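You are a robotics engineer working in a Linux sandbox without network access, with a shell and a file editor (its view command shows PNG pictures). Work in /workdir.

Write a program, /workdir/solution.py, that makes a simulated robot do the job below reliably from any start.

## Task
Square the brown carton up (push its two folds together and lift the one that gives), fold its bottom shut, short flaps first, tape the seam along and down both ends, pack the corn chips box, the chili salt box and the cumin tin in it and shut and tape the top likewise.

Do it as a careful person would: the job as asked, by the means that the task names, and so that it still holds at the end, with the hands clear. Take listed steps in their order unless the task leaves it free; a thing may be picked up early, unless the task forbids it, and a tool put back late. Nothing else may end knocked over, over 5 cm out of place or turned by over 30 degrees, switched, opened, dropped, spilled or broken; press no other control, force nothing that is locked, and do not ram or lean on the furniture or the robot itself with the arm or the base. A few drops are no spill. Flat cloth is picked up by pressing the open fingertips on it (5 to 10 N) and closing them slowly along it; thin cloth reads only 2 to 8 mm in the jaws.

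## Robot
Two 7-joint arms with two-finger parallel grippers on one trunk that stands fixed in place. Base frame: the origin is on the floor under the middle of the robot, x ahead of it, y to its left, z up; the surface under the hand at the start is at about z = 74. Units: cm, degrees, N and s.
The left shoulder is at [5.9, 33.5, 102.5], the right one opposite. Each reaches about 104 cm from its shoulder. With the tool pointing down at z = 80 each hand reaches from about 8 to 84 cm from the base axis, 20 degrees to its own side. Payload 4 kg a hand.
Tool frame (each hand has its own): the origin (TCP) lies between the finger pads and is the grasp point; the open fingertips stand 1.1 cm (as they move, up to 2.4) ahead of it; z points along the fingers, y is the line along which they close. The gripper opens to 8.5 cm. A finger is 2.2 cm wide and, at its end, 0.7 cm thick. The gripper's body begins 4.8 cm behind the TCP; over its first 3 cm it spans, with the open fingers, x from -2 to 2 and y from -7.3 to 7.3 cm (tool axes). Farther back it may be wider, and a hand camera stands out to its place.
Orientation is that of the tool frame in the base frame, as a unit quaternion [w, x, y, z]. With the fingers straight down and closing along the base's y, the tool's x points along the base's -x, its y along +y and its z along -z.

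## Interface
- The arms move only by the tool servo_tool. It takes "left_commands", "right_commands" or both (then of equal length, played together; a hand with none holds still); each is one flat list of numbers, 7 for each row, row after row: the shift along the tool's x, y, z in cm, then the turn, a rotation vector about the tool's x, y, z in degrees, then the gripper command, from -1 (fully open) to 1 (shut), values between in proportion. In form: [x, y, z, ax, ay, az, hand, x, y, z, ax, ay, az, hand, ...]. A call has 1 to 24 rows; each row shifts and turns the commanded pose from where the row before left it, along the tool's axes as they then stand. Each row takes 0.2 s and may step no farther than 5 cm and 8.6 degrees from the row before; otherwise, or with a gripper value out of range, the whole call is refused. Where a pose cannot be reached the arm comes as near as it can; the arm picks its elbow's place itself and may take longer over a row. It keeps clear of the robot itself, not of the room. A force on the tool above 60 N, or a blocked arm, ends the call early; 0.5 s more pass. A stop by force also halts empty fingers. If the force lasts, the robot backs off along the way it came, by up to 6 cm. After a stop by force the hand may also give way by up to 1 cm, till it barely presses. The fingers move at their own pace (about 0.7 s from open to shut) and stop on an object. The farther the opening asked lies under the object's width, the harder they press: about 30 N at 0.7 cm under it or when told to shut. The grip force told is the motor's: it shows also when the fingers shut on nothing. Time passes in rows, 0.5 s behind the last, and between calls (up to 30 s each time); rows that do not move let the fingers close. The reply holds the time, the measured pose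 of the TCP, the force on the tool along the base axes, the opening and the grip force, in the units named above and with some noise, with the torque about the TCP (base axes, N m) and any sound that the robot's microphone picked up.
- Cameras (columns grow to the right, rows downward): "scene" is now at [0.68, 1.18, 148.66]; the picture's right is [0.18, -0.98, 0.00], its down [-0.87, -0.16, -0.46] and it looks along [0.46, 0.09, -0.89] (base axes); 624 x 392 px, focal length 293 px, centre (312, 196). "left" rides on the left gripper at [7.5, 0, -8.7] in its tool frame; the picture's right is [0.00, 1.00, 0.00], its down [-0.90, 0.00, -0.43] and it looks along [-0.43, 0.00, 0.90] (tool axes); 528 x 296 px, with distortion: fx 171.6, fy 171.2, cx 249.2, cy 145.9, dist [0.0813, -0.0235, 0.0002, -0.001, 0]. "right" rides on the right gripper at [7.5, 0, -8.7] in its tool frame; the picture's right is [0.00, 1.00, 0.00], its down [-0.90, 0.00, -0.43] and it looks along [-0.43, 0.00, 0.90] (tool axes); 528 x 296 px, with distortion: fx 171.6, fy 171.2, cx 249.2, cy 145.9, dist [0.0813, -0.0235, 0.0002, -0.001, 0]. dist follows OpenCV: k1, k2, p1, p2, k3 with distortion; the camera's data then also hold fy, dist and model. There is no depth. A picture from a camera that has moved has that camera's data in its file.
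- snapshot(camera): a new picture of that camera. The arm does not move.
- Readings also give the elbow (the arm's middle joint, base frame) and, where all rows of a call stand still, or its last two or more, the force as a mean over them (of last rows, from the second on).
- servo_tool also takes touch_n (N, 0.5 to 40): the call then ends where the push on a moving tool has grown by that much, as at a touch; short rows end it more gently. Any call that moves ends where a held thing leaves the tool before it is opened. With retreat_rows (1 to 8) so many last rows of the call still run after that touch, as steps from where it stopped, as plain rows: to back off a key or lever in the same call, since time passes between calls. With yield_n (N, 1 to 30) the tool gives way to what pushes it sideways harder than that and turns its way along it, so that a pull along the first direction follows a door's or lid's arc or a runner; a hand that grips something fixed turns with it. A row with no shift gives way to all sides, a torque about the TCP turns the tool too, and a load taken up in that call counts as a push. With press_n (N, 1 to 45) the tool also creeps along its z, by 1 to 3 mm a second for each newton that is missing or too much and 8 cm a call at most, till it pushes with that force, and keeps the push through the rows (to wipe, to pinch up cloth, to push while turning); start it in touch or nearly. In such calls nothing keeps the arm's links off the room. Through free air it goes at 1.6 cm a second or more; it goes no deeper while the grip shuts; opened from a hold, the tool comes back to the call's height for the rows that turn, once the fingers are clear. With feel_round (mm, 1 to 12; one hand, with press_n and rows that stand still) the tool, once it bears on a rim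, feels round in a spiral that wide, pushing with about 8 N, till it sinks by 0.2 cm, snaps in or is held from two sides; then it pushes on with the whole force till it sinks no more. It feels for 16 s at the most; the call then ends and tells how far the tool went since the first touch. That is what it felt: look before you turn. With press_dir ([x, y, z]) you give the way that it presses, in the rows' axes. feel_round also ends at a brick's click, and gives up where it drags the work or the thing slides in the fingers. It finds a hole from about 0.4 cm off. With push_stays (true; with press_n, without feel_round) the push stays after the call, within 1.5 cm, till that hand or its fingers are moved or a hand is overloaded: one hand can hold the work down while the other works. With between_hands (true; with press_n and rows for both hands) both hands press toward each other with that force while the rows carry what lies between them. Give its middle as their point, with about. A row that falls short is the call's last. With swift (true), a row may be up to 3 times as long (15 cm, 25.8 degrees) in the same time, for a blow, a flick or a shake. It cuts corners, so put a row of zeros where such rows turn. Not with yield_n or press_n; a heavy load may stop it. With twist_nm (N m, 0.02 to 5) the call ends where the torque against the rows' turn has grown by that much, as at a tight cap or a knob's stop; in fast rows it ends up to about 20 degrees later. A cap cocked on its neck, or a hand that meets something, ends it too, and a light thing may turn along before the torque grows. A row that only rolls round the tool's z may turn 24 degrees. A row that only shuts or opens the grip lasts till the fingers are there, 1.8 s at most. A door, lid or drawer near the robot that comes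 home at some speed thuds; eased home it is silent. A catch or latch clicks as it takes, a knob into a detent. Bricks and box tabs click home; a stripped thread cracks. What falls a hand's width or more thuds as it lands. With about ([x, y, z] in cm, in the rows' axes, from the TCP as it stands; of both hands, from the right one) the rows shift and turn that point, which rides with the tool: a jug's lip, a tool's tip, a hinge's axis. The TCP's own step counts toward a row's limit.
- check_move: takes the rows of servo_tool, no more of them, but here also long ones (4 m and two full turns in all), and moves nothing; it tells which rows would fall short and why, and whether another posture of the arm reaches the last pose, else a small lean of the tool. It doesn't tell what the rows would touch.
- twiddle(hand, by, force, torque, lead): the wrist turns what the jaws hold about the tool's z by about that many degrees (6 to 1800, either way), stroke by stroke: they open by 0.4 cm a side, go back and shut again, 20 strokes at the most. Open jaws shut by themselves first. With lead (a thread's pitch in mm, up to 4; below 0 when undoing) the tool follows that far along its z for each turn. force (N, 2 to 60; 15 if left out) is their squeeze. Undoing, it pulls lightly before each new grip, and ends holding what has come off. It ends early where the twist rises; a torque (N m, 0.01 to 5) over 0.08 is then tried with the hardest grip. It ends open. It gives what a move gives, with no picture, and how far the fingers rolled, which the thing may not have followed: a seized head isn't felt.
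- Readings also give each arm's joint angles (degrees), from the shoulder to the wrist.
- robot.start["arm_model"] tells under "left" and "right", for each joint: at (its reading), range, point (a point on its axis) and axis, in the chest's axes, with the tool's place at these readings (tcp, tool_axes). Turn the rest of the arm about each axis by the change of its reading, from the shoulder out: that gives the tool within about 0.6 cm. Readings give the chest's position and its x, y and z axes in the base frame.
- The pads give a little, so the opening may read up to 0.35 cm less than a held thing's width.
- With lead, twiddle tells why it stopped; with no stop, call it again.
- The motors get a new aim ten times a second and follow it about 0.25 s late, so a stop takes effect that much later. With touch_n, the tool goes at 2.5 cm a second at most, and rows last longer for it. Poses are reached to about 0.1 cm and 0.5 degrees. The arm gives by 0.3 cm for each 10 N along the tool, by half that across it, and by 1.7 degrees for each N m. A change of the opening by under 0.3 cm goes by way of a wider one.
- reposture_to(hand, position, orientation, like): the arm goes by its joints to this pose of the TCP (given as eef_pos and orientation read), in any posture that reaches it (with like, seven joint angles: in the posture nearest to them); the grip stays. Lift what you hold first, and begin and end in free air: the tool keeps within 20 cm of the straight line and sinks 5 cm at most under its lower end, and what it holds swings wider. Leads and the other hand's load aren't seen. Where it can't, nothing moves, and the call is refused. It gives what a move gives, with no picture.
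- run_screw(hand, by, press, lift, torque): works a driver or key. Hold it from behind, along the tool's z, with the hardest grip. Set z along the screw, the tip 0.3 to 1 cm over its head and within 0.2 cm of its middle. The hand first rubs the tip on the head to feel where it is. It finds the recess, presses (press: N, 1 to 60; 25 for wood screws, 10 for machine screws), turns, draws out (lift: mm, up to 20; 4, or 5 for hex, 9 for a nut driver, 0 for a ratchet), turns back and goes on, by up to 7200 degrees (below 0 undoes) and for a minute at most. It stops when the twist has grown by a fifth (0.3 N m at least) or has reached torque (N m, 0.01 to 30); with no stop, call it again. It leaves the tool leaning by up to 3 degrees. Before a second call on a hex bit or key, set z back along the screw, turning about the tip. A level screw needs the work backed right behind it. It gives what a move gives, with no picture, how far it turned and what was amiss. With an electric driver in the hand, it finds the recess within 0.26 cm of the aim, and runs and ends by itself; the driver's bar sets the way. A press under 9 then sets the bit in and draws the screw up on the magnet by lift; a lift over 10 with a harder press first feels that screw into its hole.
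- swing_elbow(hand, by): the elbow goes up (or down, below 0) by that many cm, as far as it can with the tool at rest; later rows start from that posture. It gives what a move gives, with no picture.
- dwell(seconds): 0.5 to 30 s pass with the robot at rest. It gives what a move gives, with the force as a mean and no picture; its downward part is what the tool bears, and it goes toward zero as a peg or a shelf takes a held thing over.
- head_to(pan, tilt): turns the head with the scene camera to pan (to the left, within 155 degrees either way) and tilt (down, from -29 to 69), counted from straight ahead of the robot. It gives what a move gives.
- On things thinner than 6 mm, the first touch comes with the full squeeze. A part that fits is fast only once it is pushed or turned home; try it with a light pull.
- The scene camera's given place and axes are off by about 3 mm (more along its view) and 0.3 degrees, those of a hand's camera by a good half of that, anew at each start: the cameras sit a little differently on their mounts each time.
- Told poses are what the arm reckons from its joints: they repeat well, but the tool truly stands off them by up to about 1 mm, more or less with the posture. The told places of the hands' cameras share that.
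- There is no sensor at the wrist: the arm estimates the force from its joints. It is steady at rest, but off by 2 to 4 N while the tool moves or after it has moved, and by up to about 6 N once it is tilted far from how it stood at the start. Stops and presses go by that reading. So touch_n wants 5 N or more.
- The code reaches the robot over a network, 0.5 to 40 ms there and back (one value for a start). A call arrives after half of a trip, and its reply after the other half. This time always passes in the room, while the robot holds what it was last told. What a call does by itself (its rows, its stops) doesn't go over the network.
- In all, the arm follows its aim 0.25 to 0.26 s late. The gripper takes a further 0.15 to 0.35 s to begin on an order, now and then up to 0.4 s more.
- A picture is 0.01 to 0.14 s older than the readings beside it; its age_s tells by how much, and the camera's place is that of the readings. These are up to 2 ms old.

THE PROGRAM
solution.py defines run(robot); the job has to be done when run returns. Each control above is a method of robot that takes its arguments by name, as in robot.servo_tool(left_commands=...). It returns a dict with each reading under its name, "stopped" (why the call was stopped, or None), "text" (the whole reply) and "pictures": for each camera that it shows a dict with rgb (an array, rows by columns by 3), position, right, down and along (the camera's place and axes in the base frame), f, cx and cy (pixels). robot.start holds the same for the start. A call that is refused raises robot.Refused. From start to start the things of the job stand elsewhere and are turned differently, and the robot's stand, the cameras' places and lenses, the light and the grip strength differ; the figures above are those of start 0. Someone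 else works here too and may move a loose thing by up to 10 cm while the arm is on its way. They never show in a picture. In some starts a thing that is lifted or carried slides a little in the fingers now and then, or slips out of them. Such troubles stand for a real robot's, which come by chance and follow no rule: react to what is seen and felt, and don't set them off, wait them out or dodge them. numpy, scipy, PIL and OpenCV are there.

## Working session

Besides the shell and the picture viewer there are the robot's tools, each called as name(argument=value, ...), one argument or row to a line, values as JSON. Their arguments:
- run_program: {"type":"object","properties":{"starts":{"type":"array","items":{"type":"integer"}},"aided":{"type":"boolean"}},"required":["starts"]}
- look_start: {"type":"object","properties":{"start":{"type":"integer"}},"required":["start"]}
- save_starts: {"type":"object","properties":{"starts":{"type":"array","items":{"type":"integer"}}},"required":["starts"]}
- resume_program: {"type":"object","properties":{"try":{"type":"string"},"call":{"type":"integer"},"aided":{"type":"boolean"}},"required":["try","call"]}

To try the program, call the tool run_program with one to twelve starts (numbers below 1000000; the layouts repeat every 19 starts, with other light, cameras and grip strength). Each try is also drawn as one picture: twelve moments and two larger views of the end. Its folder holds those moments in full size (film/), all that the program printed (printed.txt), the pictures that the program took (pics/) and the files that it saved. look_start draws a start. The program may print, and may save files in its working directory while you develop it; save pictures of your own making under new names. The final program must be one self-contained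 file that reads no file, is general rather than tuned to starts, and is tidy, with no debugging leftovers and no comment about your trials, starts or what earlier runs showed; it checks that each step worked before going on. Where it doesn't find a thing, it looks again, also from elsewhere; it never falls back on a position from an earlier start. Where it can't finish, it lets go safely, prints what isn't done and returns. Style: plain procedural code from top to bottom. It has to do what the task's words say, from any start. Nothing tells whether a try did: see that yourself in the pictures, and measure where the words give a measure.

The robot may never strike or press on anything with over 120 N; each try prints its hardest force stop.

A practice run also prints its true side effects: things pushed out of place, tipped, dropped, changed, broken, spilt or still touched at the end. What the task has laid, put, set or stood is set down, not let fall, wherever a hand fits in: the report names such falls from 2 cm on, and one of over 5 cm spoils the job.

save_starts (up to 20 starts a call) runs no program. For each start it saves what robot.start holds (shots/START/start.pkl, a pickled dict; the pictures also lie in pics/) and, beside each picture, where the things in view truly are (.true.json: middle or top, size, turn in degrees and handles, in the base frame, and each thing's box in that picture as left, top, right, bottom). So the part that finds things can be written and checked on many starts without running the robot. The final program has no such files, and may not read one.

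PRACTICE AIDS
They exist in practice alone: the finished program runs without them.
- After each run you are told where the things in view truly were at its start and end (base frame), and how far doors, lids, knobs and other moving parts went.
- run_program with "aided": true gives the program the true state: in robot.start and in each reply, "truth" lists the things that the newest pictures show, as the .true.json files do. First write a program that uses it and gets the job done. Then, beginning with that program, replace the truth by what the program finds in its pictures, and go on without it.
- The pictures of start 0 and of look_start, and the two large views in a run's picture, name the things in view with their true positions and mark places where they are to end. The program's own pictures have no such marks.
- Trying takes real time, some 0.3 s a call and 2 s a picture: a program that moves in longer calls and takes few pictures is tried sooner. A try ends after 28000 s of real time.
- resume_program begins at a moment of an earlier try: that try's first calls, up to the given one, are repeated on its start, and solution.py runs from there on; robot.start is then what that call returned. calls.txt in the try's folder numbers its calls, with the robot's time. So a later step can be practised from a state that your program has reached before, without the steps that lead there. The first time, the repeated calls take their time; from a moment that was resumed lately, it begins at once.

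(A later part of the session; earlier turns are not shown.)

```bash
cd /workdir; cat src/p1_core.py
```

```text
"""Square up a flat carton, tape its bottom, pack three goods and tape its top.

Poses are 4 x 4 matrices, in cm and degrees. A path is a list of (pose, jaw opening).
The carton's frame has its origin on the table under its middle, x along its length, z up.
"""
from contextlib import contextmanager
from functools import partial
from itertools import chain
from types import SimpleNamespace

import cv2
import numpy as np
from scipy.spatial.transform import Rotation

HANDS = ('left', 'right')
SIDE = {'left': -1, 'right': 1}
X, Y, Z = np.eye(3)
TABLE_Z = 74.0
OPEN = 8.5
GOOD = 0.6  # a plan with this mark is good enough
NO_LOAD = np.zeros((0, 4))

S = SimpleNamespace()  # what is known about the robot and the things


class Failed(Exception):
    """A step did not work."""


# ---------------------------------------------------------------- geometry

def sind(angle):
    return np.sin(np.radians(angle))


def cosd(angle):
    return np.cos(np.radians(angle))


def wrap(angle, period=360):
    return (angle + period / 2) % period - period / 2


def unit(v):
    return np.asarray(v, float) / np.linalg.norm(v)


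def shift(x, y, z):
    pose = np.eye(4)
    pose[:3, 3] = x, y, z
    return pose


def turn(axis, angle):
    pose = np.eye(4)
    pose[:3, :3] = Rotation.from_rotvec(axis * angle, degrees=True).as_matrix()
    return pose


def on_table(x, y, yaw):
    return shift(x, y, TABLE_Z) @ turn(Z, yaw)


def yaw_of(pose):
    return np.degrees(np.arctan2(pose[1, 0], pose[0, 0]))


def moved(pose, points):
    return np.asarray(points, float) @ pose[:3, :3].T + pose[:3, 3]


def tool_pose(point, target, z, x):
    """The pose with these z and x axes that brings a point of the tool to the target."""
    z = unit(z)
    x = unit(x - z * (x @ z))
    pose = np.eye(4)
    pose[:3, :3] = np.column_stack([x, np.cross(z, x), z])
    pose[:3, 3] = target - pose[:3, :3] @ point
    return pose


def difference(a, b):
    """The shift and the rotation vector, in the axes of pose a, that lead to pose b."""
    d = np.linalg.inv(a) @ b
    return d[:3, 3], Rotation.from_matrix(d[:3, :3]).as_rotvec(degrees=True)


def apart(a, b):
    """Distance and angle between two poses."""
    return tuple(np.linalg.norm(d) for d in difference(a, b))


def alike(a, b, distance=2, angle=6):
    return np.all(np.less(apart(a, b), (distance, angle)))


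def placed(frame, paths):
    return {hand: [(frame @ pose, jaws) for pose, jaws in path] for hand, path in paths.items()}


def both(make, arguments):
    """Paths for both hands, from a function of the hand's side and further arguments."""
    return {hand: [make(SIDE[hand], *a) for a in arguments] for hand in HANDS}


def subdivide(paths, step, angle):
    """Cut the hands' paths into equally many short pieces; a shorter path waits at its end."""
    fine = {hand: [path[0]] for hand, path in paths.items()}
    for i in range(1, max(map(len, paths.values()))):
        ends = {hand: path[min(i, len(path) - 1)] for hand, path in paths.items()}
        legs = {hand: difference(fine[hand][-1][0], ends[hand][0]) for hand in paths}
        need = max(max(np.linalg.norm(d) / step, np.linalg.norm(r) / angle) for d, r in legs.values())
        count = max(1, int(np.ceil(need - 1e-6)))
        for hand, (d, r) in legs.items():
            start = fine[hand][-1][0]
            fine[hand] += [(start @ shift(*d * k / count) @ turn(r, k / count), ends[hand][1])
                           for k in range(1, count + 1)]
    return fine


# ---------------------------------------------------------------- the arms' shape and reach

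def tip_z(jaws):
    """How far the fingertips stand ahead of the grasp point."""
    return np.interp(jaws, [0, 2, 4, 6, 8.5], [2.4, 2.35, 2.15, 1.8, 1.1])


def read_arm(hand, start):
    model = start['arm_model'][hand]
    chest = shift(*start['chest position'])
    chest[:3, :3] = np.transpose(start['chest axes'])
    points = moved(chest, model['point'])
    axes = np.array([unit(chest[:3, :3] @ axis) for axis in model['axis']])
    twists = np.zeros((7, 4, 4))
    twists[:, :3, :3] = np.cross(np.eye(3), axes[:, None])
    twists[:, :3, 3] = np.cross(points, axes)
    tool_axes = np.array(model['tool_axes'])
    low, high = np.transpose(model['range'])
    return SimpleNamespace(at=np.array(model['at']), low=low, high=high, points=points, axes=axes, twists=twists,
                           tool=chest @ tool_pose(np.zeros(3), model['tcp'], tool_axes[2], tool_axes[0]))


def forward(hand, q):
    """Tool poses, joint points and joint axes for an array of postures."""
    arm = S.arm[hand]
    a = np.radians(q - arm.at)[..., None, None]
    links = np.eye(4) + np.sin(a) * arm.twists + (1 - np.cos(a)) * (arm.twists @ arm.twists)
    for i in range(1, 7):
        links[..., i, :, :] = links[..., i - 1, :, :] @ links[..., i, :, :]
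    points = (links[..., :3, :3] @ arm.points[..., None])[..., 0] + links[..., :3, 3]
    axes = (links[..., :3, :3] @ arm.axes[..., None])[..., 0]
    return links[..., 6, :, :] @ arm.tool, points, axes


def step_toward(hand, q, target):
    """The least joint motion toward a pose, as the servo makes it, and the error before it."""
    tool, points, axes = forward(hand, q)
    twist = np.cross(tool[:, :3, :3], target[:3, :3], axis=-2).sum(-1) / 2
    error = np.hstack([target[:3, 3] - tool[:, :3, 3], 20 * twist])
    jacobian = np.concatenate([np.cross(axes, tool[:, None, :3, 3] - points), 20 * axes], -1)
    normal = jacobian.transpose(0, 2, 1) @ jacobian + 0.3 * np.eye(6)
    change = (jacobian @ np.linalg.solve(normal, error[..., None]))[..., 0]
    change /= np.maximum(1, np.abs(change).max(-1, keepdims=True) / 0.6)
    return q + np.degrees(change), np.abs(tool - target).max((1, 2))


def joint_margin(hand, q):
    return np.minimum(q - S.arm[hand].low, S.arm[hand].high - q).min(-1)


def postures(hand, pose):
    """Many different sets of joint angles that bring the tool to a pose."""
    q = np.random.default_rng(0).uniform(S.arm[hand].low, S.arm[hand].high, (240, 7))
    for _ in range(22):
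        q, error = step_toward(hand, q, pose)
    q = wrap(q)
    return q[(error < 0.02) & (joint_margin(hand, q) > 2)]


def hand_balls(jaws):
    """Balls (x, y, z, radius) that fill the gripper, its camera and the wrist."""
    finger = [(0, jaws / 2, tip_z(jaws) - 1, 1.0), (0, jaws / 2 + 0.6, tip_z(jaws) - 3, 1.3),
              (0, 2.0 + 0.42 * jaws, tip_z(jaws) - 5.6, 1.9), (0, 4.4 + 0.13 * jaws, -7, 2.0),
              (5.7, 2.4, -15.7, 3.0)]
    body = [(0, 0, -8, 3.2), (0, 0, -12, 4.0), (-3.8, 0, -10, 2.4), (8.2, 0, -9.7, 2.4),
            (0, 0, -18, 4.5), (0, 0, -24, 5.0)]
    return np.array(finger + [(x, -y, z, r) for x, y, z, r in finger] + body)


def arm_balls(hand, q, jaws):
    """Balls that fill the arm, the hand and its load, for postures [time, choice, joint]."""
    tool, points, _ = forward(hand, q)
    local = np.array([np.vstack([hand_balls(w), S.load[hand]]) for w in jaws])[:, None]
    ends = local[..., :3] @ tool[..., :3, :3].swapaxes(-1, -2) + tool[..., None, :3, 3]
    shares = np.array([[1, 0, 0], [1, 0, 0], [.7, .3, 0], [.45, .55, 0], [.22, .78, 0], [0, 1, 0],
                       [0, .75, .25], [0, .5, .5], [0, .25, .75], [0, 0, 1]])
    links = shares @ points[..., [1, 3, 5], :]
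    links[..., 0, 2] -= 13
    return np.concatenate([links, ends], -2), np.r_[6.5, 7, 6.5, 6.5, 6.5, 7.5, 6.5, 6, 5.5, 6, local[0, 0, :, 3]]


def ball_gap(a, radii_a, b, radii_b):
    square = (a * a).sum(-1)[..., :, None] + (b * b).sum(-1)[..., None, :] - 2 * a @ b.swapaxes(-1, -2)
    return (np.sqrt(np.maximum(square, 0)) - radii_a[:, None] - radii_b).min((-1, -2))


def obstacles(skip):
    """Boxes (pose, half size) for the robot's trunk, the bounds of the work space and the things."""
    wall = shift(170, 0, 100) if S.table is None else S.table @ shift(0, 180, 0) @ turn(Z, 90)
    boxes = [(shift(-2, 0, 80), (8, 8, 80)), (shift(0, 153, 100), (200, 100, 100)),
             (wall, (100, 300, 100)), (shift(-122, 0, 100), (100, 200, 100))]
    for name, pose in S.where.items():
        if name not in skip:
            boxes += [(pose @ shift(*np.add(low, high) / 2), np.subtract(high, low) / 2)
                      for low, high in S.shape[name]]
    return boxes


def box_gap(balls, radii, skip):
    gap = np.inf
    for pose, half in obstacles(skip):
        outside = np.maximum(np.abs((balls - pose[:3, 3]) @ pose[:3, :3]) - half, 0)
        gap = np.minimum(gap, (np.sqrt(np.einsum('...i,...i', outside, outside)) - radii).min(-1))
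    return gap


def own_gap(balls, radii):
    """How far an arm's wrist and hand stay from its upper part."""
    return ball_gap(balls[..., :6, :], radii[:6], balls[..., 9:, :], radii[9:])


def free_room(balls, radii, skip=()):
    """How far an arm's balls stay from the table, the obstacles and the arm's own upper part."""
    return np.min([(balls[..., 2] - radii).min(-1) - TABLE_Z + 0.6, box_gap(balls, radii, skip),
                   own_gap(balls, radii)], axis=0)


def hand_room(waypoint, skip):
    balls = hand_balls(waypoint[1])
    return box_gap(moved(waypoint[0], balls[:, :3]), balls[:, 3], skip)


def other(hand):
    return HANDS[1 - HANDS.index(hand)]


def resting_balls(hand):
    return arm_balls(hand, joints(hand)[None, None], [S.goal[hand][1]])


def follow(hand, path, skip):
    """Postures from which the arm gets through a fine path, each with a mark from 0 (barely) to 1 (easily)."""
    track = [postures(hand, path[0][0])]
    for pose, _ in path[1:]:
        q, error = step_toward(hand, step_toward(hand, track[-1], pose)[0], pose)
        good = (error < 0.3) & (joint_margin(hand, q) > 1) & (np.abs(q - track[-1]).max(-1) < 25)
        track = [t[good] for t in track + [q]]
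        if not good.any():
            return None
    track = np.array(track)
    if track.size == 0:
        return None
    balls, radii = arm_balls(hand, track, [jaws for _, jaws in path])
    marks = np.minimum([joint_margin(hand, track).min(0) / 15,
                        free_room(balls[..., :10, :], radii[:10], set(skip) - {'carton'}).min(0) / 4,
                        own_gap(balls, radii).min(0) / 3,
                        np.full(len(track[0]), box_gap(balls[:, 0, 10:], radii[10:], skip).min() / 1.5)], 1.3)
    effort = np.abs((track[0] - joints(hand)) * (1, 1.5, 0.8, 1, 0.5, 0.6, 0.3)).max(-1) / 500
    mark, liking = np.minimum(marks.min(0), 1), marks.mean(0) / 2 - effort
    best = [i for i in np.argsort(-mark - liking) if mark[i] > 0][:20]
    if not best or (balls[:, 0, 10:, 2] - radii[10:]).min() < TABLE_Z - 0.6:
        return None
    return SimpleNamespace(q=track[0, best], mark=mark[best], liking=liking[best], balls=balls[:, best], radii=radii)


def plan(paths, skip=()):
    """Start postures for the hands' paths, the best first, and their mark; None if there are none."""
    found = []
    for hand, path in subdivide(paths, 3.0, 7.0).items():
        found.append(follow(hand, path, skip))
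        if not found[-1]:
            return None
    a, b = found[0], found[-1]
    mark, liking = a.mark, a.liking
    if len(found) == 2:
        if ball_gap(a.balls[:, 0, 10:], a.radii[10:], b.balls[:, 0, 10:], b.radii[10:]).min() < 0:
            return None
        gap = np.array([np.minimum(ball_gap(a.balls[:, [i], :10], a.radii[:10], b.balls, b.radii),
                                   ball_gap(a.balls[:, [i]], a.radii, b.balls[:, :, :10], b.radii[:10])).min(0)
                        for i in range(len(a.q))])
        mark, liking = np.minimum(np.minimum.outer(a.mark, b.mark), gap / 3), np.add.outer(a.liking, b.liking) / 2
    ranked = [index for index in sorted(np.ndindex(mark.shape), key=lambda i: -mark[i] - liking[i]) if mark[index] > 0]
    if not ranked:
        return None
    starts = []
    for index in ranked:
        q = np.array([arm.q[i] for arm, i in zip(found, index)])
        if len(starts) < 6 and all(np.abs(q - earlier).max() > 30 for earlier in starts):
            starts.append(q)
    return SimpleNamespace(starts=[dict(zip(paths, q)) for q in starts], paths=paths, mark=mark.max(),
                           rank=(mark + liking).max(), swept=(a.balls[:, 0], a.radii))


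def best_plan(options, skip=(), enough=0.9):
    """The best plan for one of several alternative paths, with that alternative's key, or None."""
    best = None
    for key, paths in options.items():
        found = plan(paths, skip)
        if found and (best is None or found.rank > best.rank):
            best, found.key = found, key
            if best.mark >= enough:
                break
    return best


def mark_of(found):
    return found.mark if found else 0


def route(hand, goal, jaws):
    """Postures that lead from the present one to the goal clear of everything, or None."""
    start, arm, rest = joints(hand), S.arm[hand], resting_balls(other(hand))
    shares = np.linspace(0, 1, 21)[:, None, None]

    def room(q):
        balls, radii = arm_balls(hand, q, [jaws] * len(q))
        return np.minimum(free_room(balls, radii), ball_gap(balls, radii, *rest) - 1.5)

    def clear(a, b):
        q = a + shares * (b - a)
        wanted = np.minimum(5, np.minimum(first + np.abs(q - start).max(-1) / 10,
                                          last + np.abs(q - goal).max(-1) / 10) - 0.7)
        return (room(q) > wanted).all(0)

    first, last = room(np.array([[start, goal]]))[0]
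    if last < -1.5:
        return None
    if clear(start[None], goal[None])[0]:
        return [goal]
    reached, leading = [], []
    for spread in (15, 25, 40, 40, 60, 60, 90):
        via = start + S.random.uniform(-0.1, 1.1, (120, 1)) * (goal - start) + S.random.normal(0, spread, (120, 7))
        via = np.clip(via, arm.low + 6, arm.high - 6)
        via = via[room(via[None])[0] > 5]
        if len(via):
            reached += list(via[clear(start[None], via)])
            leading += list(via[clear(via, goal[None])])
        pairs = sorted(((a, b) for a in reached[:60] for b in leading[:60]),
                       key=lambda ab: np.abs(np.diff([start, *ab, goal], axis=0)).max(-1).sum())[:150]
        if pairs:
            good = clear(*np.transpose(pairs, (1, 0, 2)))
            if good.any():
                return [*pairs[good.argmax()], goal]
    return None


# ---------------------------------------------------------------- moving

def pose_of(hand):
    w, x, y, z = S.last[hand + '_orientation']
    pose = shift(*S.last[hand + '_eef_pos'])
    pose[:3, :3] = Rotation.from_quat([x, y, z, w]).as_matrix()
    return pose


def aim(hand):
    """The pose that the hand was last told."""
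    return S.goal[hand][0]


def joints(hand):
    return np.array(S.last[hand + '_joint angles'], float)


def force(hand):
    return np.array(S.last[hand + '_force'], float)


def width(hand):
    return S.last[hand + '_grip_width']


def wait(seconds):
    S.last = S.robot.dwell(seconds=seconds)


def empty(hand):
    S.held[hand], S.load[hand] = None, NO_LOAD


def check_loads():
    for hand, name in S.held.items():
        if name and width(hand) < 1.2:
            empty(hand)
            raise Failed(f'the {name} has slipped from the {hand} hand')


def halted():
    """After a stop, the hands go on from where they are."""
    S.goal = {hand: (pose_of(hand), S.goal[hand][1]) for hand in HANDS}
    wait(1)


def play(rows, **options):
    """Send up to 24 fine steps for both hands."""
    for hand, path in rows.items():
        numbers = []
        for (before, _), (pose, jaws) in zip([S.goal[hand], *path], path):
            numbers += [*np.concatenate(difference(before, pose)), np.clip(1 - 2 * jaws / OPEN, -1, 1)]
        options[hand + '_commands'] = [float(n) for n in numbers]
    S.last = S.robot.servo_tool(**options)
    S.goal = {hand: path[-1] for hand, path in rows.items()}
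    S.heard += [line for line in S.last['text'].split('\n') if line.startswith('heard')]
    trouble = S.last['stopped'] or ('a pose is out of reach' if 'out of reach' in S.last['text'] else None)
    if trouble:
        halted()
    check_loads()
    return trouble


def go(paths, step=3.0, rest=0, **options):
    """Move along the paths, at most `step` cm a row, and stand still for `rest` rows."""
    paths = {hand: list(paths.get(hand, [S.goal[hand]])) for hand in HANDS}
    for _ in range(12):
        fine = subdivide({hand: [S.goal[hand]] + path for hand, path in paths.items()}, step, min(7, 1 + 3 * step))
        fine = {hand: path[1:] + path[-1:] * rest for hand, path in fine.items()}
        for first in range(0, len(fine['left']), 24):
            trouble = play({hand: path[first:first + 24] for hand, path in fine.items()}, **options)
            if trouble:
                break
        else:
            return
        if 'left the tool' not in trouble:
            break
        off = [sum(apart(aim(hand), pose)[0] for hand, (pose, _) in zip(HANDS, row))
               for row in zip(*(fine[hand][first:first + 24] for hand in HANDS))]
        paths = {hand: path[first + int(np.argmin(off)):] for hand, path in fine.items()}
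    raise Failed(trouble)


def descend(paths):
    """Move toward the work, and stop at anything that is in the way."""
    go(paths, 0.5, 2, touch_n=14)


def reposture(hand, pose, q):
    x, y, z, w = Rotation.from_matrix(pose[:3, :3]).as_quat().tolist()
    S.last = S.robot.reposture_to(hand=hand, position=pose[:3, 3].tolist(), orientation=[w, x, y, z], like=q.tolist())
    S.goal[hand] = (pose, S.goal[hand][1])
    trouble = S.last['stopped']
    if trouble:
        halted()
    check_loads()
    if trouble:
        raise Failed(trouble)


def travel(hand, q, pose, jaws):
    """Bring an arm through free air to a posture and its pose; tells whether there was a way."""
    for _ in range(5):
        stations = route(hand, q, S.goal[hand][1])
        if stations is None:
            return False
        steps, start = [], joints(hand)
        for station in stations:
            count = int(np.ceil(np.abs(station - start).max() / 35))
            steps += [start + (station - start) * k / count for k in range(1, count + 1)]
            start = station
        try:
            for posture in steps[:-1]:
                reposture(hand, forward(hand, posture)[0], posture)
            reposture(hand, pose, q)
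        except S.robot.Refused:
            continue
        if jaws != S.goal[hand][1]:
            go({hand: [(pose, jaws)]}, rest=3)
        return True
    return False


def park(hand):
    """Lift a hand to its own side, where it hides nothing and is in nobody's way."""
    spots = [tool_pose(np.zeros(3), (x, -SIDE[hand] * y - 8, z), -Z, turn(Z, yaw)[:3, 0])
             for x, y, z in ((36, 42, 106), (40, 38, 114)) for yaw in (0, 90, 180, 270)]
    if any(apart(aim(hand), pose)[0] < 1 for pose in spots):
        return
    plans = filter(None, (plan({hand: [(pose, S.goal[hand][1])]}) for pose in spots))
    if not any(travel(hand, p.starts[0][hand], *p.paths[hand][0]) for p in sorted(plans, key=lambda p: -p.rank)):
        raise Failed(f'the {hand} arm finds no way to its side')


def take_up(chosen):
    """Bring the arms to the start of planned paths, moving one aside if it bars the other's way."""
    hands = list(chosen.paths)
    if len(hands) == 1 and ball_gap(*chosen.swept, *resting_balls(other(hands[0]))).min() < 5:
        park(other(hands[0]))
    for aside in (None, *HANDS):
        if aside:
            park(aside)
        for start in chosen.starts:
            waiting = hands
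            for _ in hands:
                waiting = [hand for hand in waiting if not travel(hand, start[hand], *chosen.paths[hand][0])]
            if not waiting:
                return
    raise Failed('the arms find no way to their places')
```

```bash
cd /workdir; cat src/p2_moves.py src/p4_places.py
```

```text
# ---------------------------------------------------------------- the things' sizes

END, WALL, FLAP = 11.2, 7.65, 7.6      # from the carton's middle to its end walls and long walls; a flap's length
MIDDLE = {'lying': 7.85, 'bottom': 12.6, 'top': 5.3}   # height of the walls' middle, by the side that is up
CARTON = {'flat': [((-11.2, -12.7, 0), (26.2, 12.7, 1.4))],
          'lying': [((-11.4, -12.7, 0), (11.4, 12.7, 15.7))],
          'bottom': [((-11.4, -7.9, 0), (11.4, 7.9, 25.3))],
          'top': [((-11.4, -7.9, 0), (11.4, 7.9, 18)), ((-11.4, -14.5, 10), (11.4, 14.5, 17))]}
GOODS = {'corn chips box': (12, 5.5, 4), 'chili salt box': (8, 4.8, 3.6), 'cumin tin': (5.2, 5.2, 3.8)}
# where the goods go: across the carton, at what level, and how far off their middle they are held
PACKED = {'corn chips box': (0, 0.4, 2), 'chili salt box': (2.8, 4.4, 0), 'cumin tin': (-4.1, 4.4, 0)}
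SPREAD = 58                            # how far the top's long flaps stay bent outward for packing
SLANTS, SAG = (40, 30, 20, 10, 0), 4   # the hand's slant on the gun's handle, best first; the lifted gun's sag
LEG = 5.0                              # how far the tape runs down each end
FIRST, LAST, CUTTING = -12, -63, -37   # the gun's tilt on the first end, on the last end and for the cut
SHAPES = {'tape gun': [((-1.9, -4.5, 0), (8.9, 6.3, 5.8)), ((8, -6.3, 0), (15.4, 1, 5.8)),
                       ((-15.4, -3, 0), (0, -0.6, 4.5))],
          'leaflet': [((-21, -9.7 + 4.5 * k, 0), (21, 9.7, 9 + 9 * k)) for k in range(3)]}
ROLLER = shift(14.15, -5.05, 2.9)      # the tape gun's roller, in the frame of the lying gun
GUN_BALLS = np.array([(-10.6, 5.9, 0, 5.6), (-1, 0, 0, 1.5), (-4, 1, 1.5, 2), (-4, 1, -1.5, 2),
                      (-23, 3.2, 0, 2), (-28, 3.2, 0, 2)])


# ---------------------------------------------------------------- hand poses, in the frame of the thing worked on

def raised(waypoint, height):
    return shift(0, 0, height) @ waypoint[0], waypoint[1]


def paired(rows):
    """Paths for both hands, from rows of (left waypoint, right waypoint)."""
    return dict(zip(HANDS, map(list, zip(*rows))))


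def part(paths, first, last=None):
    return {hand: path[first:last] for hand, path in paths.items()}


def on_flat(side, height):
    """Fingertips on the flat carton, left and right of its middle."""
    return tool_pose((0, 0, tip_z(4)), (7.5 + 10 * side, 0, height), -Z * cosd(6) - side * X * sind(6), side * X), 4.0


def at_left_fold(along, lean):
    """Both fingertips on the table, against the left fold."""
    return tool_pose((-1.1, 0, tip_z(OPEN)), (along - 11, 0, 0.15 + 2.2 * sind(lean)),
                     X * sind(lean) - Z * cosd(lean), -X), OPEN


def hook(along, height, facing, lean=14):
    """The inside of one fingertip at a spot, with the other finger to the left of it."""
    return tool_pose((0, facing * OPEN / 2, tip_z(OPEN)), (along, 0, height),
                     -Z * cosd(lean) - X * sind(lean), facing * Y), OPEN


def folds_squeezed(facing, angle, squeeze, slide=0, lean=4):
    """The hands at both folds, with the right one lifted by an angle about the bottom wall's right crease."""
    drop = np.clip((angle - 8) / 25, 0, 1.3)
    return (at_left_fold(slide + squeeze, lean),
            hook(11 + slide + 15 * cosd(angle) - squeeze, 0.5 + 15 * sind(angle) - drop, facing))


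def corner_hooked(facing, angle, slide, lift=0):
    """One fingertip on top of the opened carton, the other round its upper right crease."""
    return hook(10.8 + slide + 15 * cosd(angle), 15 * sind(angle) - 1.4 + lift, facing)


def opening_paths(facing):
    """Squeeze the folds, lift the right one, bend the carton past square and let it come back."""
    left, right = folds_squeezed(facing, 0, -1.5)
    away = raised(at_left_fold(1, 15), 14)
    rows = [(raised(left, 7), raised(right, 7)), (left, right)]
    rows += [folds_squeezed(facing, *a) for a in (
        (0, 0.7), (4, 0.7), (4, 2.2), (10, 2.0), (15, 1.4), (20, 0.9), (30, 0.5), (40, 0, 0, 8), (50, 0, 2, 12),
        (60, 0, 6, 18), (70, 0, 10, 25), (80, 0, 13, 32), (90, 0, 14, 36), (98, 0, 14, 36))]
    rows += [(left, corner_hooked(facing, 100, 14)) for left in (rows[-1][0], raised(at_left_fold(11, 36), 1), away)]
    rows += [(away, corner_hooked(facing, angle, 13)) for angle in (108, 116, 124, 131)]
    rows += [(away, corner_hooked(facing, angle, 13, lift))
             for angle, lift in ((120, 0.2), (110, 0.2), (100, 0.4), (90, 1.1), (78, 1.1))]
    return paired(rows + [(away, hook(28, 19, facing, 3))])


def dragging_paths(start, end, depth=0.0):
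    """Press on the flat carton with both hands and slide it to another place."""
    step, twist = difference(start, end)

    def press(side, share, height):
        pose, jaws = on_flat(side, height)
        return start @ shift(*step * share) @ turn(twist, share) @ pose, jaws

    return both(press, [(0, 8), (0, 2)] + [(k / 4, 1 - depth) for k in range(5)] + [(1, 8)])


def at_end_wall(side, roll, cone, gap, jaws):
    """Both fingertips on an end wall, from the carton's axis; the wrist stands off that axis toward `roll`."""
    up = moved(turn(X, roll), Z)
    camera = 1 if cone < 50 else -1
    return tool_pose((1.1 * camera, 0, tip_z(jaws)), side * (END + 0.2 + gap) * X,
                     -side * X * cosd(cone) - up * sind(cone), camera * up), jaws


def carry_paths(start, end, before, after, angle, roll, cone, lift=1.2):
    """Squeeze the carton's ends, lift it, roll it by an angle about its length and set it down at `end`."""
    step, twist = difference(start, end)
    offset = moved(turn(X, -angle), Z) * (3.0 if angle == 0 else 1.6 * (after == 'top'))
    jaws = 4.0 if angle else 6.0

    def hold(side, share, above, gap, rise=0):
        height = MIDDLE[before] * cosd(angle * share) + MIDDLE[after] * abs(sind(angle * share)) + above
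        middle = start @ shift(*step * share + height * Z) @ turn(twist, share) @ turn(X, angle * share)
        return raised((middle @ shift(*offset) @ at_end_wall(side, roll, cone, gap, jaws)[0], jaws), rise)

    rise = 6 if angle else 11
    return both(hold, [(0, 0, 2.5, rise), (0, 0, 1.5), (0, 0, -0.6)] + [(k / 6, lift, -0.6) for k in range(7)]
                + [(1, 0, -0.6), (1, 0, 1.5), (1, 0, 2.5, rise)])


def at_flap(out, crease, angle, gap, radius, lean, jaws, face=1):
    """Both fingertips on a flap's outer (face 1) or inner (-1) side; at angle 0 the flap stands upright."""
    normal = face * (out * cosd(angle) + Z * sind(angle))
    spot = crease + radius * (Z * cosd(angle) - out * sind(angle)) + (0.2 + gap) * normal
    z, x = -Z * cosd(lean) - out * sind(lean), out * cosd(lean) - Z * sind(lean)
    return tool_pose((0, 0, tip_z(jaws)), spot + 1.1 * abs(x @ normal) * normal, z, x), jaws


def short_flap_paths(up):
    """Bend both short flaps in, well past level, so that they stay level."""
    def push(side, angle, gap=0, rise=0):
        lean = np.interp(angle, (10, 60), (2, 9))
        return raised(at_flap(side * X, side * END * X + (MIDDLE[up] + 4.7) * Z, angle, gap, 6, lean, 5), rise)

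    return both(push, [(0, 2.5, 5), (0, 2.5)] + [(a,) for a in np.linspace(0, 152, 11)]
                + [(a,) for a in np.linspace(135, 70, 5)] + [(70, 0, 9)])


def long_flap_paths(up):
    """Press both long flaps shut."""
    def push(side, angle, gap=0, rise=0):
        lean = np.interp(angle, (10, 70), (2, 22))
        return raised(at_flap(side * Y, side * WALL * Y + (MIDDLE[up] + 5.1) * Z, angle, gap, 5.5, lean, 8), rise)

    spread = SPREAD * (up == 'top')
    out = 3 + spread / 10
    return both(push, [(-spread, out, 7 + spread / 10), (-spread, out)] + [(a,) for a in np.linspace(-spread, 96, 10)]
                + [(a,) for a in (75, 55, 35)] + [(35, 0, 8)])


def spreading_paths():
    """Bend both long flaps of the top outward, to let a hand in."""
    def push(side, angle, gap=0, rise=0):
        return raised(at_flap(side * Y, side * WALL * Y + (MIDDLE['top'] + 5.1) * Z, angle, gap, 6, 12, 8, -1), rise)

    return both(push, [(0, 1.3, 7), (0, 1.3)] + [(a,) for a in np.linspace(0, -100, 8)] + [(-70,), (-45,), (-45, 0, 8)])


def gun_grip(slant):
    """The tool's pose on the gun's handle, in the roller's frame."""
    return tool_pose(np.zeros(3), (-19, 3.25, 0.3), X * sind(slant) - Z * cosd(slant), X)


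def roller_at(along, height, tilt):
    """The roller's frame over the seam; at tilt 0 the gun hangs straight down from its handle."""
    return tool_pose(np.zeros(3), (along, 0, height), Y, X * sind(tilt) - Z * cosd(tilt))


def on_lid(along, height, lean):
    """The open fingertips on both long flaps, astride the seam."""
    out = X * cosd(35) - Y * sind(35)
    return tool_pose((1.1 * np.sign(lean), 0, tip_z(OPEN)), (along, 0, height),
                     -Z * cosd(lean) - out * sind(lean), out), OPEN


def beside_lid(along, height, lean):
    pose, jaws = on_lid(along, height, lean)
    return shift(0, -16, 8) @ pose, jaws


def taping_paths(up, grip):
    """An outline of the taping: the left hand holds the flaps ahead of the gun, then behind it."""
    lid = MIDDLE[up] + 5.3
    ahead, behind = (6, lid, 15), (-6, lid, -10)
    left = ([raised(on_lid(*ahead), 9)] + [on_lid(*ahead)] * 4 + [raised(on_lid(*ahead), 4)]
            + [beside_lid(*ahead), beside_lid(*behind), raised(on_lid(*behind), 4)]
            + [on_lid(*behind)] * 5 + [raised(on_lid(*behind), 9)])
    right = ([(-17, -3, FIRST), (-14.5, -LEG, FIRST), (-12, -LEG, FIRST), (-12, 1.5, FIRST)] + [(-5, 1, FIRST)] * 3
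             + [(8, 1, CUTTING)] * 3 + [(12, 1, LAST), (12, -LEG, LAST), (12, -LEG, CUTTING), (15, -LEG, CUTTING),
                                        (17, -3, CUTTING)])
    return {'left': left, 'right': [(roller_at(x, lid + z, tilt) @ grip, 0.0) for x, z, tilt in right]}


def gun_paths(frame, grip, jaws):
    return {'right': [raised((frame @ ROLLER @ grip, jaws), height) for height in (9, 0, 14)]}


def moving_path(name, start, end, clearing, spin, facing, way):
    """Take one of the goods from above, carry it at some height and set it down."""
    _, breadth, height = S.size[name]
    jaws = breadth + 2

    def grasp(at, side):
        return at @ tool_pose(np.zeros(3), (-side * PACKED[name][2], 0, height - 1.2), -Z, side * X)

    pick, place = grasp(start @ turn(Z, spin), 1), grasp(end, facing)
    high, over = (shift(0, 0, TABLE_Z + clearing - pose[2, 3]) @ pose for pose in (pick, place))
    angle = wrap(yaw_of(over) - yaw_of(high))
    angle -= 360 * np.sign(angle) * way
    between = [shift(*(over - high)[:3, 3] * k / 3) @ high @ turn(Z, -angle * k / 3) for k in range(4)]
    return ([raised((pick, jaws), 11), (pick, jaws)] + [(pose, 0.0) for pose in [pick, *between, place]]
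            + [(place, breadth + 1.2), (over, breadth + 1.2)])


# ---------------------------------------------------------------- choosing where to work

def patch(low, high, height=3):
    """Points all over a rectangle, a little above the table."""
    xs, ys = (np.linspace(a, b, 2 + int((b - a) / 2.5)) for a, b in zip(low[:2], high))
    return np.array([(x, y, height) for x in xs for y in ys])


def spare(frame, points, skip='carton'):
    """How far points of a frame stay from the other things."""
    return box_gap(moved(frame, points), 0, [skip])


def free_way(start, end, points):
    """Whether points of the carton come no nearer than 1 cm to another thing on its way."""
    step, twist = difference(start, end)
    least = min(1.0, spare(start, points) - 0.2)
    return all(spare(start @ shift(*step * k / 8) @ turn(twist, k / 8), points) > least for k in range(1, 9))


def inside_table(frame, points):
    """How far points of a frame stay from the table's front edge and its left edge."""
    return moved(np.linalg.inv(S.table) @ frame, points)[:, :2].min()


@contextmanager
def supposing(**changes):
    """Plan for a while as if things were otherwise."""
    before = {key: getattr(S, key) for key in changes}
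    vars(S).update(changes)
    yield
    vars(S).update(before)


def grown(boxes, margin):
    return [(np.subtract(low, (margin, margin, 0)), np.add(high, (margin, margin, 0))) for low, high in boxes]


def carton_at(frame):
    """Suppose that the carton stands at a place, give or take a little."""
    return supposing(where={**S.where, 'carton': frame}, shape={**S.shape, 'carton': grown(CARTON[S.stance], 1.4)})


def footprint(margin, height=3):
    return patch(*grown(CARTON[S.stance], margin)[0], height)


def plan_with(load, paths, skip):
    """Plan as if the right hand held this load."""
    with supposing(load={**S.load, 'right': load}):
        return plan(paths, skip)


def gun_balls(grip):
    return np.column_stack([moved(np.linalg.inv(grip), GUN_BALLS[:, :3]), GUN_BALLS[:, 3]])


def opening_options(frame):
    return {facing: placed(frame, opening_paths(facing)) for facing in (-1, 1)}


def rolling_options(frame, before, after, angle):
    return {(roll, cone): carry_paths(frame, frame, before, after, angle, -np.sign(angle) * roll, cone)
            for cone in (28, 38) for roll in (55, 35, 20, 70)}


def sliding_options(start, end, up):
    lift = 1.2 if free_way(start, end, footprint(0.6)) else 7
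    return {(roll, cone): carry_paths(start, end, up, up, 0, roll, cone, lift)
            for cone in (80, 86) for roll in (0, -15, 15)}


def moving_options(name, start, end, clearing):
    """Ways to move one of the goods in which the hand fits beside it."""
    spins = range(0, 360, 45 if S.size[name] == GOODS['cumin tin'] else 180)
    paths = {(hand, spin, facing, way): moving_path(name, start, end, clearing, spin, facing, way)
             for hand in HANDS for way in (0, 1) for spin in spins for facing in (1, -1)}
    return {key: {key[0]: path} for key, path in paths.items()
            if min(hand_room(raised(path[1], height), [name]) for height in (0, 4, 8)) > 0}


def packing_options(name, start, carton):
    return moving_options(name, start, carton @ shift(0, *PACKED[name][:2]) @ turn(Z, 90), 23.5)


def grid(xs, ys, yaws, wanted):
    """Frames on the table, the most like the wanted (x, y, yaw) first."""
    places = sorted(((x, y, yaw) for x in xs for y in ys for yaw in yaws),
                    key=lambda place: np.linalg.norm(np.subtract(place, wanted) * (1, 0.7, 0.4)))
    return [on_table(*place) for place in places]


def first_good(frames, plans, most=40, least=0.1):
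    """The first frame whose plans are all good; failing that, the best of the first few, or None."""
    best, best_mark = None, least
    for count, frame in enumerate(frames):
        mark = 1
        for found in plans(frame):
            mark = min(mark, mark_of(found))
            if mark <= best_mark:
                break
        if mark > best_mark:
            best, best_mark = frame, mark
        if best_mark >= GOOD or count >= (5 * most if best is None else most):
            break
    return best


def choose_flat_place(least):
    """The nearest place to which the flat carton can be slid so that the hands fit beside its folds."""
    start = S.where['carton']
    area = footprint(0)
    beside = np.array([(-14, y, 3) for y in (-5, 0, 5)] + [(x, y, 4) for x in (28, 31) for y in (-2, 2)])
    places = []
    for dx in range(-18, 13, 3):
        for dy in range(-14, 15, 2):
            for angle in range(-30, 31, 6):
                frame = shift(dx, dy, 0) @ start @ shift(7.5, 0, 0) @ turn(Z, angle) @ shift(-7.5, 0, 0)
                room = spare(frame, np.vstack([area, beside]))
                if room > 1 and inside_table(frame, [(-11, -9, 0), (26, -9, 0)]) > 0:
                    cost = np.hypot(dx, dy) + abs(angle) / 5 + abs(wrap(yaw_of(frame) + 92)) / 4 - 4 * min(room, 3)
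                    places.append((cost, frame))

    def plans(frame):
        yield best_plan(opening_options(frame), ['carton'], GOOD)
        yield plan(dragging_paths(start, frame), ['carton'])

    return first_good((frame for _, frame in sorted(places, key=lambda place: place[0])
                       if free_way(start, frame, area)), plans, 20, least)


def carton_places(frames, room):
    """Those frames where the carton stands on the table, clear of the things by some room, and can be carried to."""
    body = patch((-11.4, -8), (11.4, 8))
    return (frame for frame in frames
            if inside_table(frame, [(-11.4, 0, 0), (11.4, 0, 0)]) > -1.5 and inside_table(frame, body) > -4.5
            and spare(frame, room) > 1 and free_way(S.where['carton'], frame, footprint(0, 7)))


def way_to(frame):
    if frame is not S.where['carton']:
        yield best_plan(sliding_options(S.where['carton'], frame, S.stance), ['carton'], GOOD)


def sealing_plans(frame):
    grip = gun_grip(SLANTS[0] + SAG)
    yield plan_with(gun_balls(grip), placed(frame, taping_paths(S.stance, grip)), ['carton', 'tape gun'])
    for paths in (short_flap_paths, long_flap_paths):
        yield plan_with(NO_LOAD, placed(frame, paths(S.stance)), ['carton'])


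def choose_sealing_place():
    """Where both arms can fold and tape."""
    frames = [S.where['carton']] + grid(range(34, 52, 2), range(-27, 4, 3), range(-145, -114, 5), (41, -15, -130))
    return first_good(carton_places(frames, footprint(1)), lambda frame: chain(sealing_plans(frame), way_to(frame)), 60, 0.3)


def choose_rolling_place(rolls):
    """Where both arms can roll the carton."""
    def plans(frame):
        for roll in reversed(rolls):
            yield best_plan(rolling_options(frame, *roll), ['carton'], GOOD)

    frames = [S.where['carton']] + grid(range(36, 68, 3), range(-33, 4, 3), range(-102, -70, 6), (42, -19, -96))
    return first_good(carton_places(frames, patch((-16, -14), (16, 14))), lambda frame: chain(plans(frame), way_to(frame)))


def choose_packing_place(names):
    """Where the top flaps can be spread and a hand can bring these goods."""
    names = [name for name in names if name in S.where]

    def plans(frame):
        with carton_at(frame):
            options = {name: packing_options(name, S.where.pop(name), frame) for name in names}
        if not all(options.values()):
            yield None
        for count, name in enumerate(names, 1):
            yield best_plan(options[name], [*names[:count], 'carton'], GOOD)
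        yield plan(placed(frame, spreading_paths()), ['carton'])

    frames = grid(range(32, 60, 3), range(-33, 1, 3), range(-150, -79, 10), (39, -16, -125))
    return first_good(carton_places(frames, footprint(1)), lambda frame: chain(plans(frame), way_to(frame)))


def choose_place_apart(name):
    """The nearest place for the carton that leaves a hand room beside one of the goods."""
    def plans(frame):
        with carton_at(frame):
            room = moving_options(name, S.where[name], S.where[name], 15)
        return way_to(frame) if room else [None]

    x, y, yaw = *S.where['carton'][:2, 3], yaw_of(S.where['carton'])
    steps = np.arange(-12, 13, 3)
    return first_good(carton_places(grid(x + steps, y + steps, yaw + 3 * steps[3:6], (x, y, yaw)), footprint(1)), plans)


def choose_spot(name, carton):
    """Where one of the goods is out of the way of the carton, here and at its next place."""
    start, around = S.where[name], patch(*S.shape[name][0])
    needed = moved(carton, footprint(0))

    def room(frame):
        return min(8, spare(frame, around, name), ball_gap(needed, np.zeros(len(needed)), moved(frame, around), 0))

    frames = [frame for frame in grid(range(26, 74, 2), range(-50, 36, 2), (0, 45, 90, 135), (50, 20, 0))
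              if inside_table(frame, around) > 2.5 and room(frame) > 3.5]
    return first_good(sorted(frames, key=lambda frame: -room(frame) // 1.5),
                      lambda frame: [best_plan(moving_options(name, start, frame, 15), [name], GOOD)], 15)


def gun_plan(frame, slant, jaws=5.5):
    return plan_with(NO_LOAD, gun_paths(frame, gun_grip(slant), jaws), ['tape gun'])


def choose_gun_place(slant=SLANTS[0]):
    """Where the gun is easy to take, and out of the arms' way while they turn the carton."""
    area = patch((-15.4, -6.3), (15.4, 6.3))
    frames = [frame for frame in grid(range(38, 100, 4), range(-78, -30, 4), range(-15, 61, 15), (54, -72, 15))
              if inside_table(frame, area) > 4 and spare(frame, area, 'tape gun') > 12]
    frame = first_good(frames, lambda frame: [gun_plan(frame, slant)])
    return S.where.get('tape gun', S.home) if frame is None else frame
```

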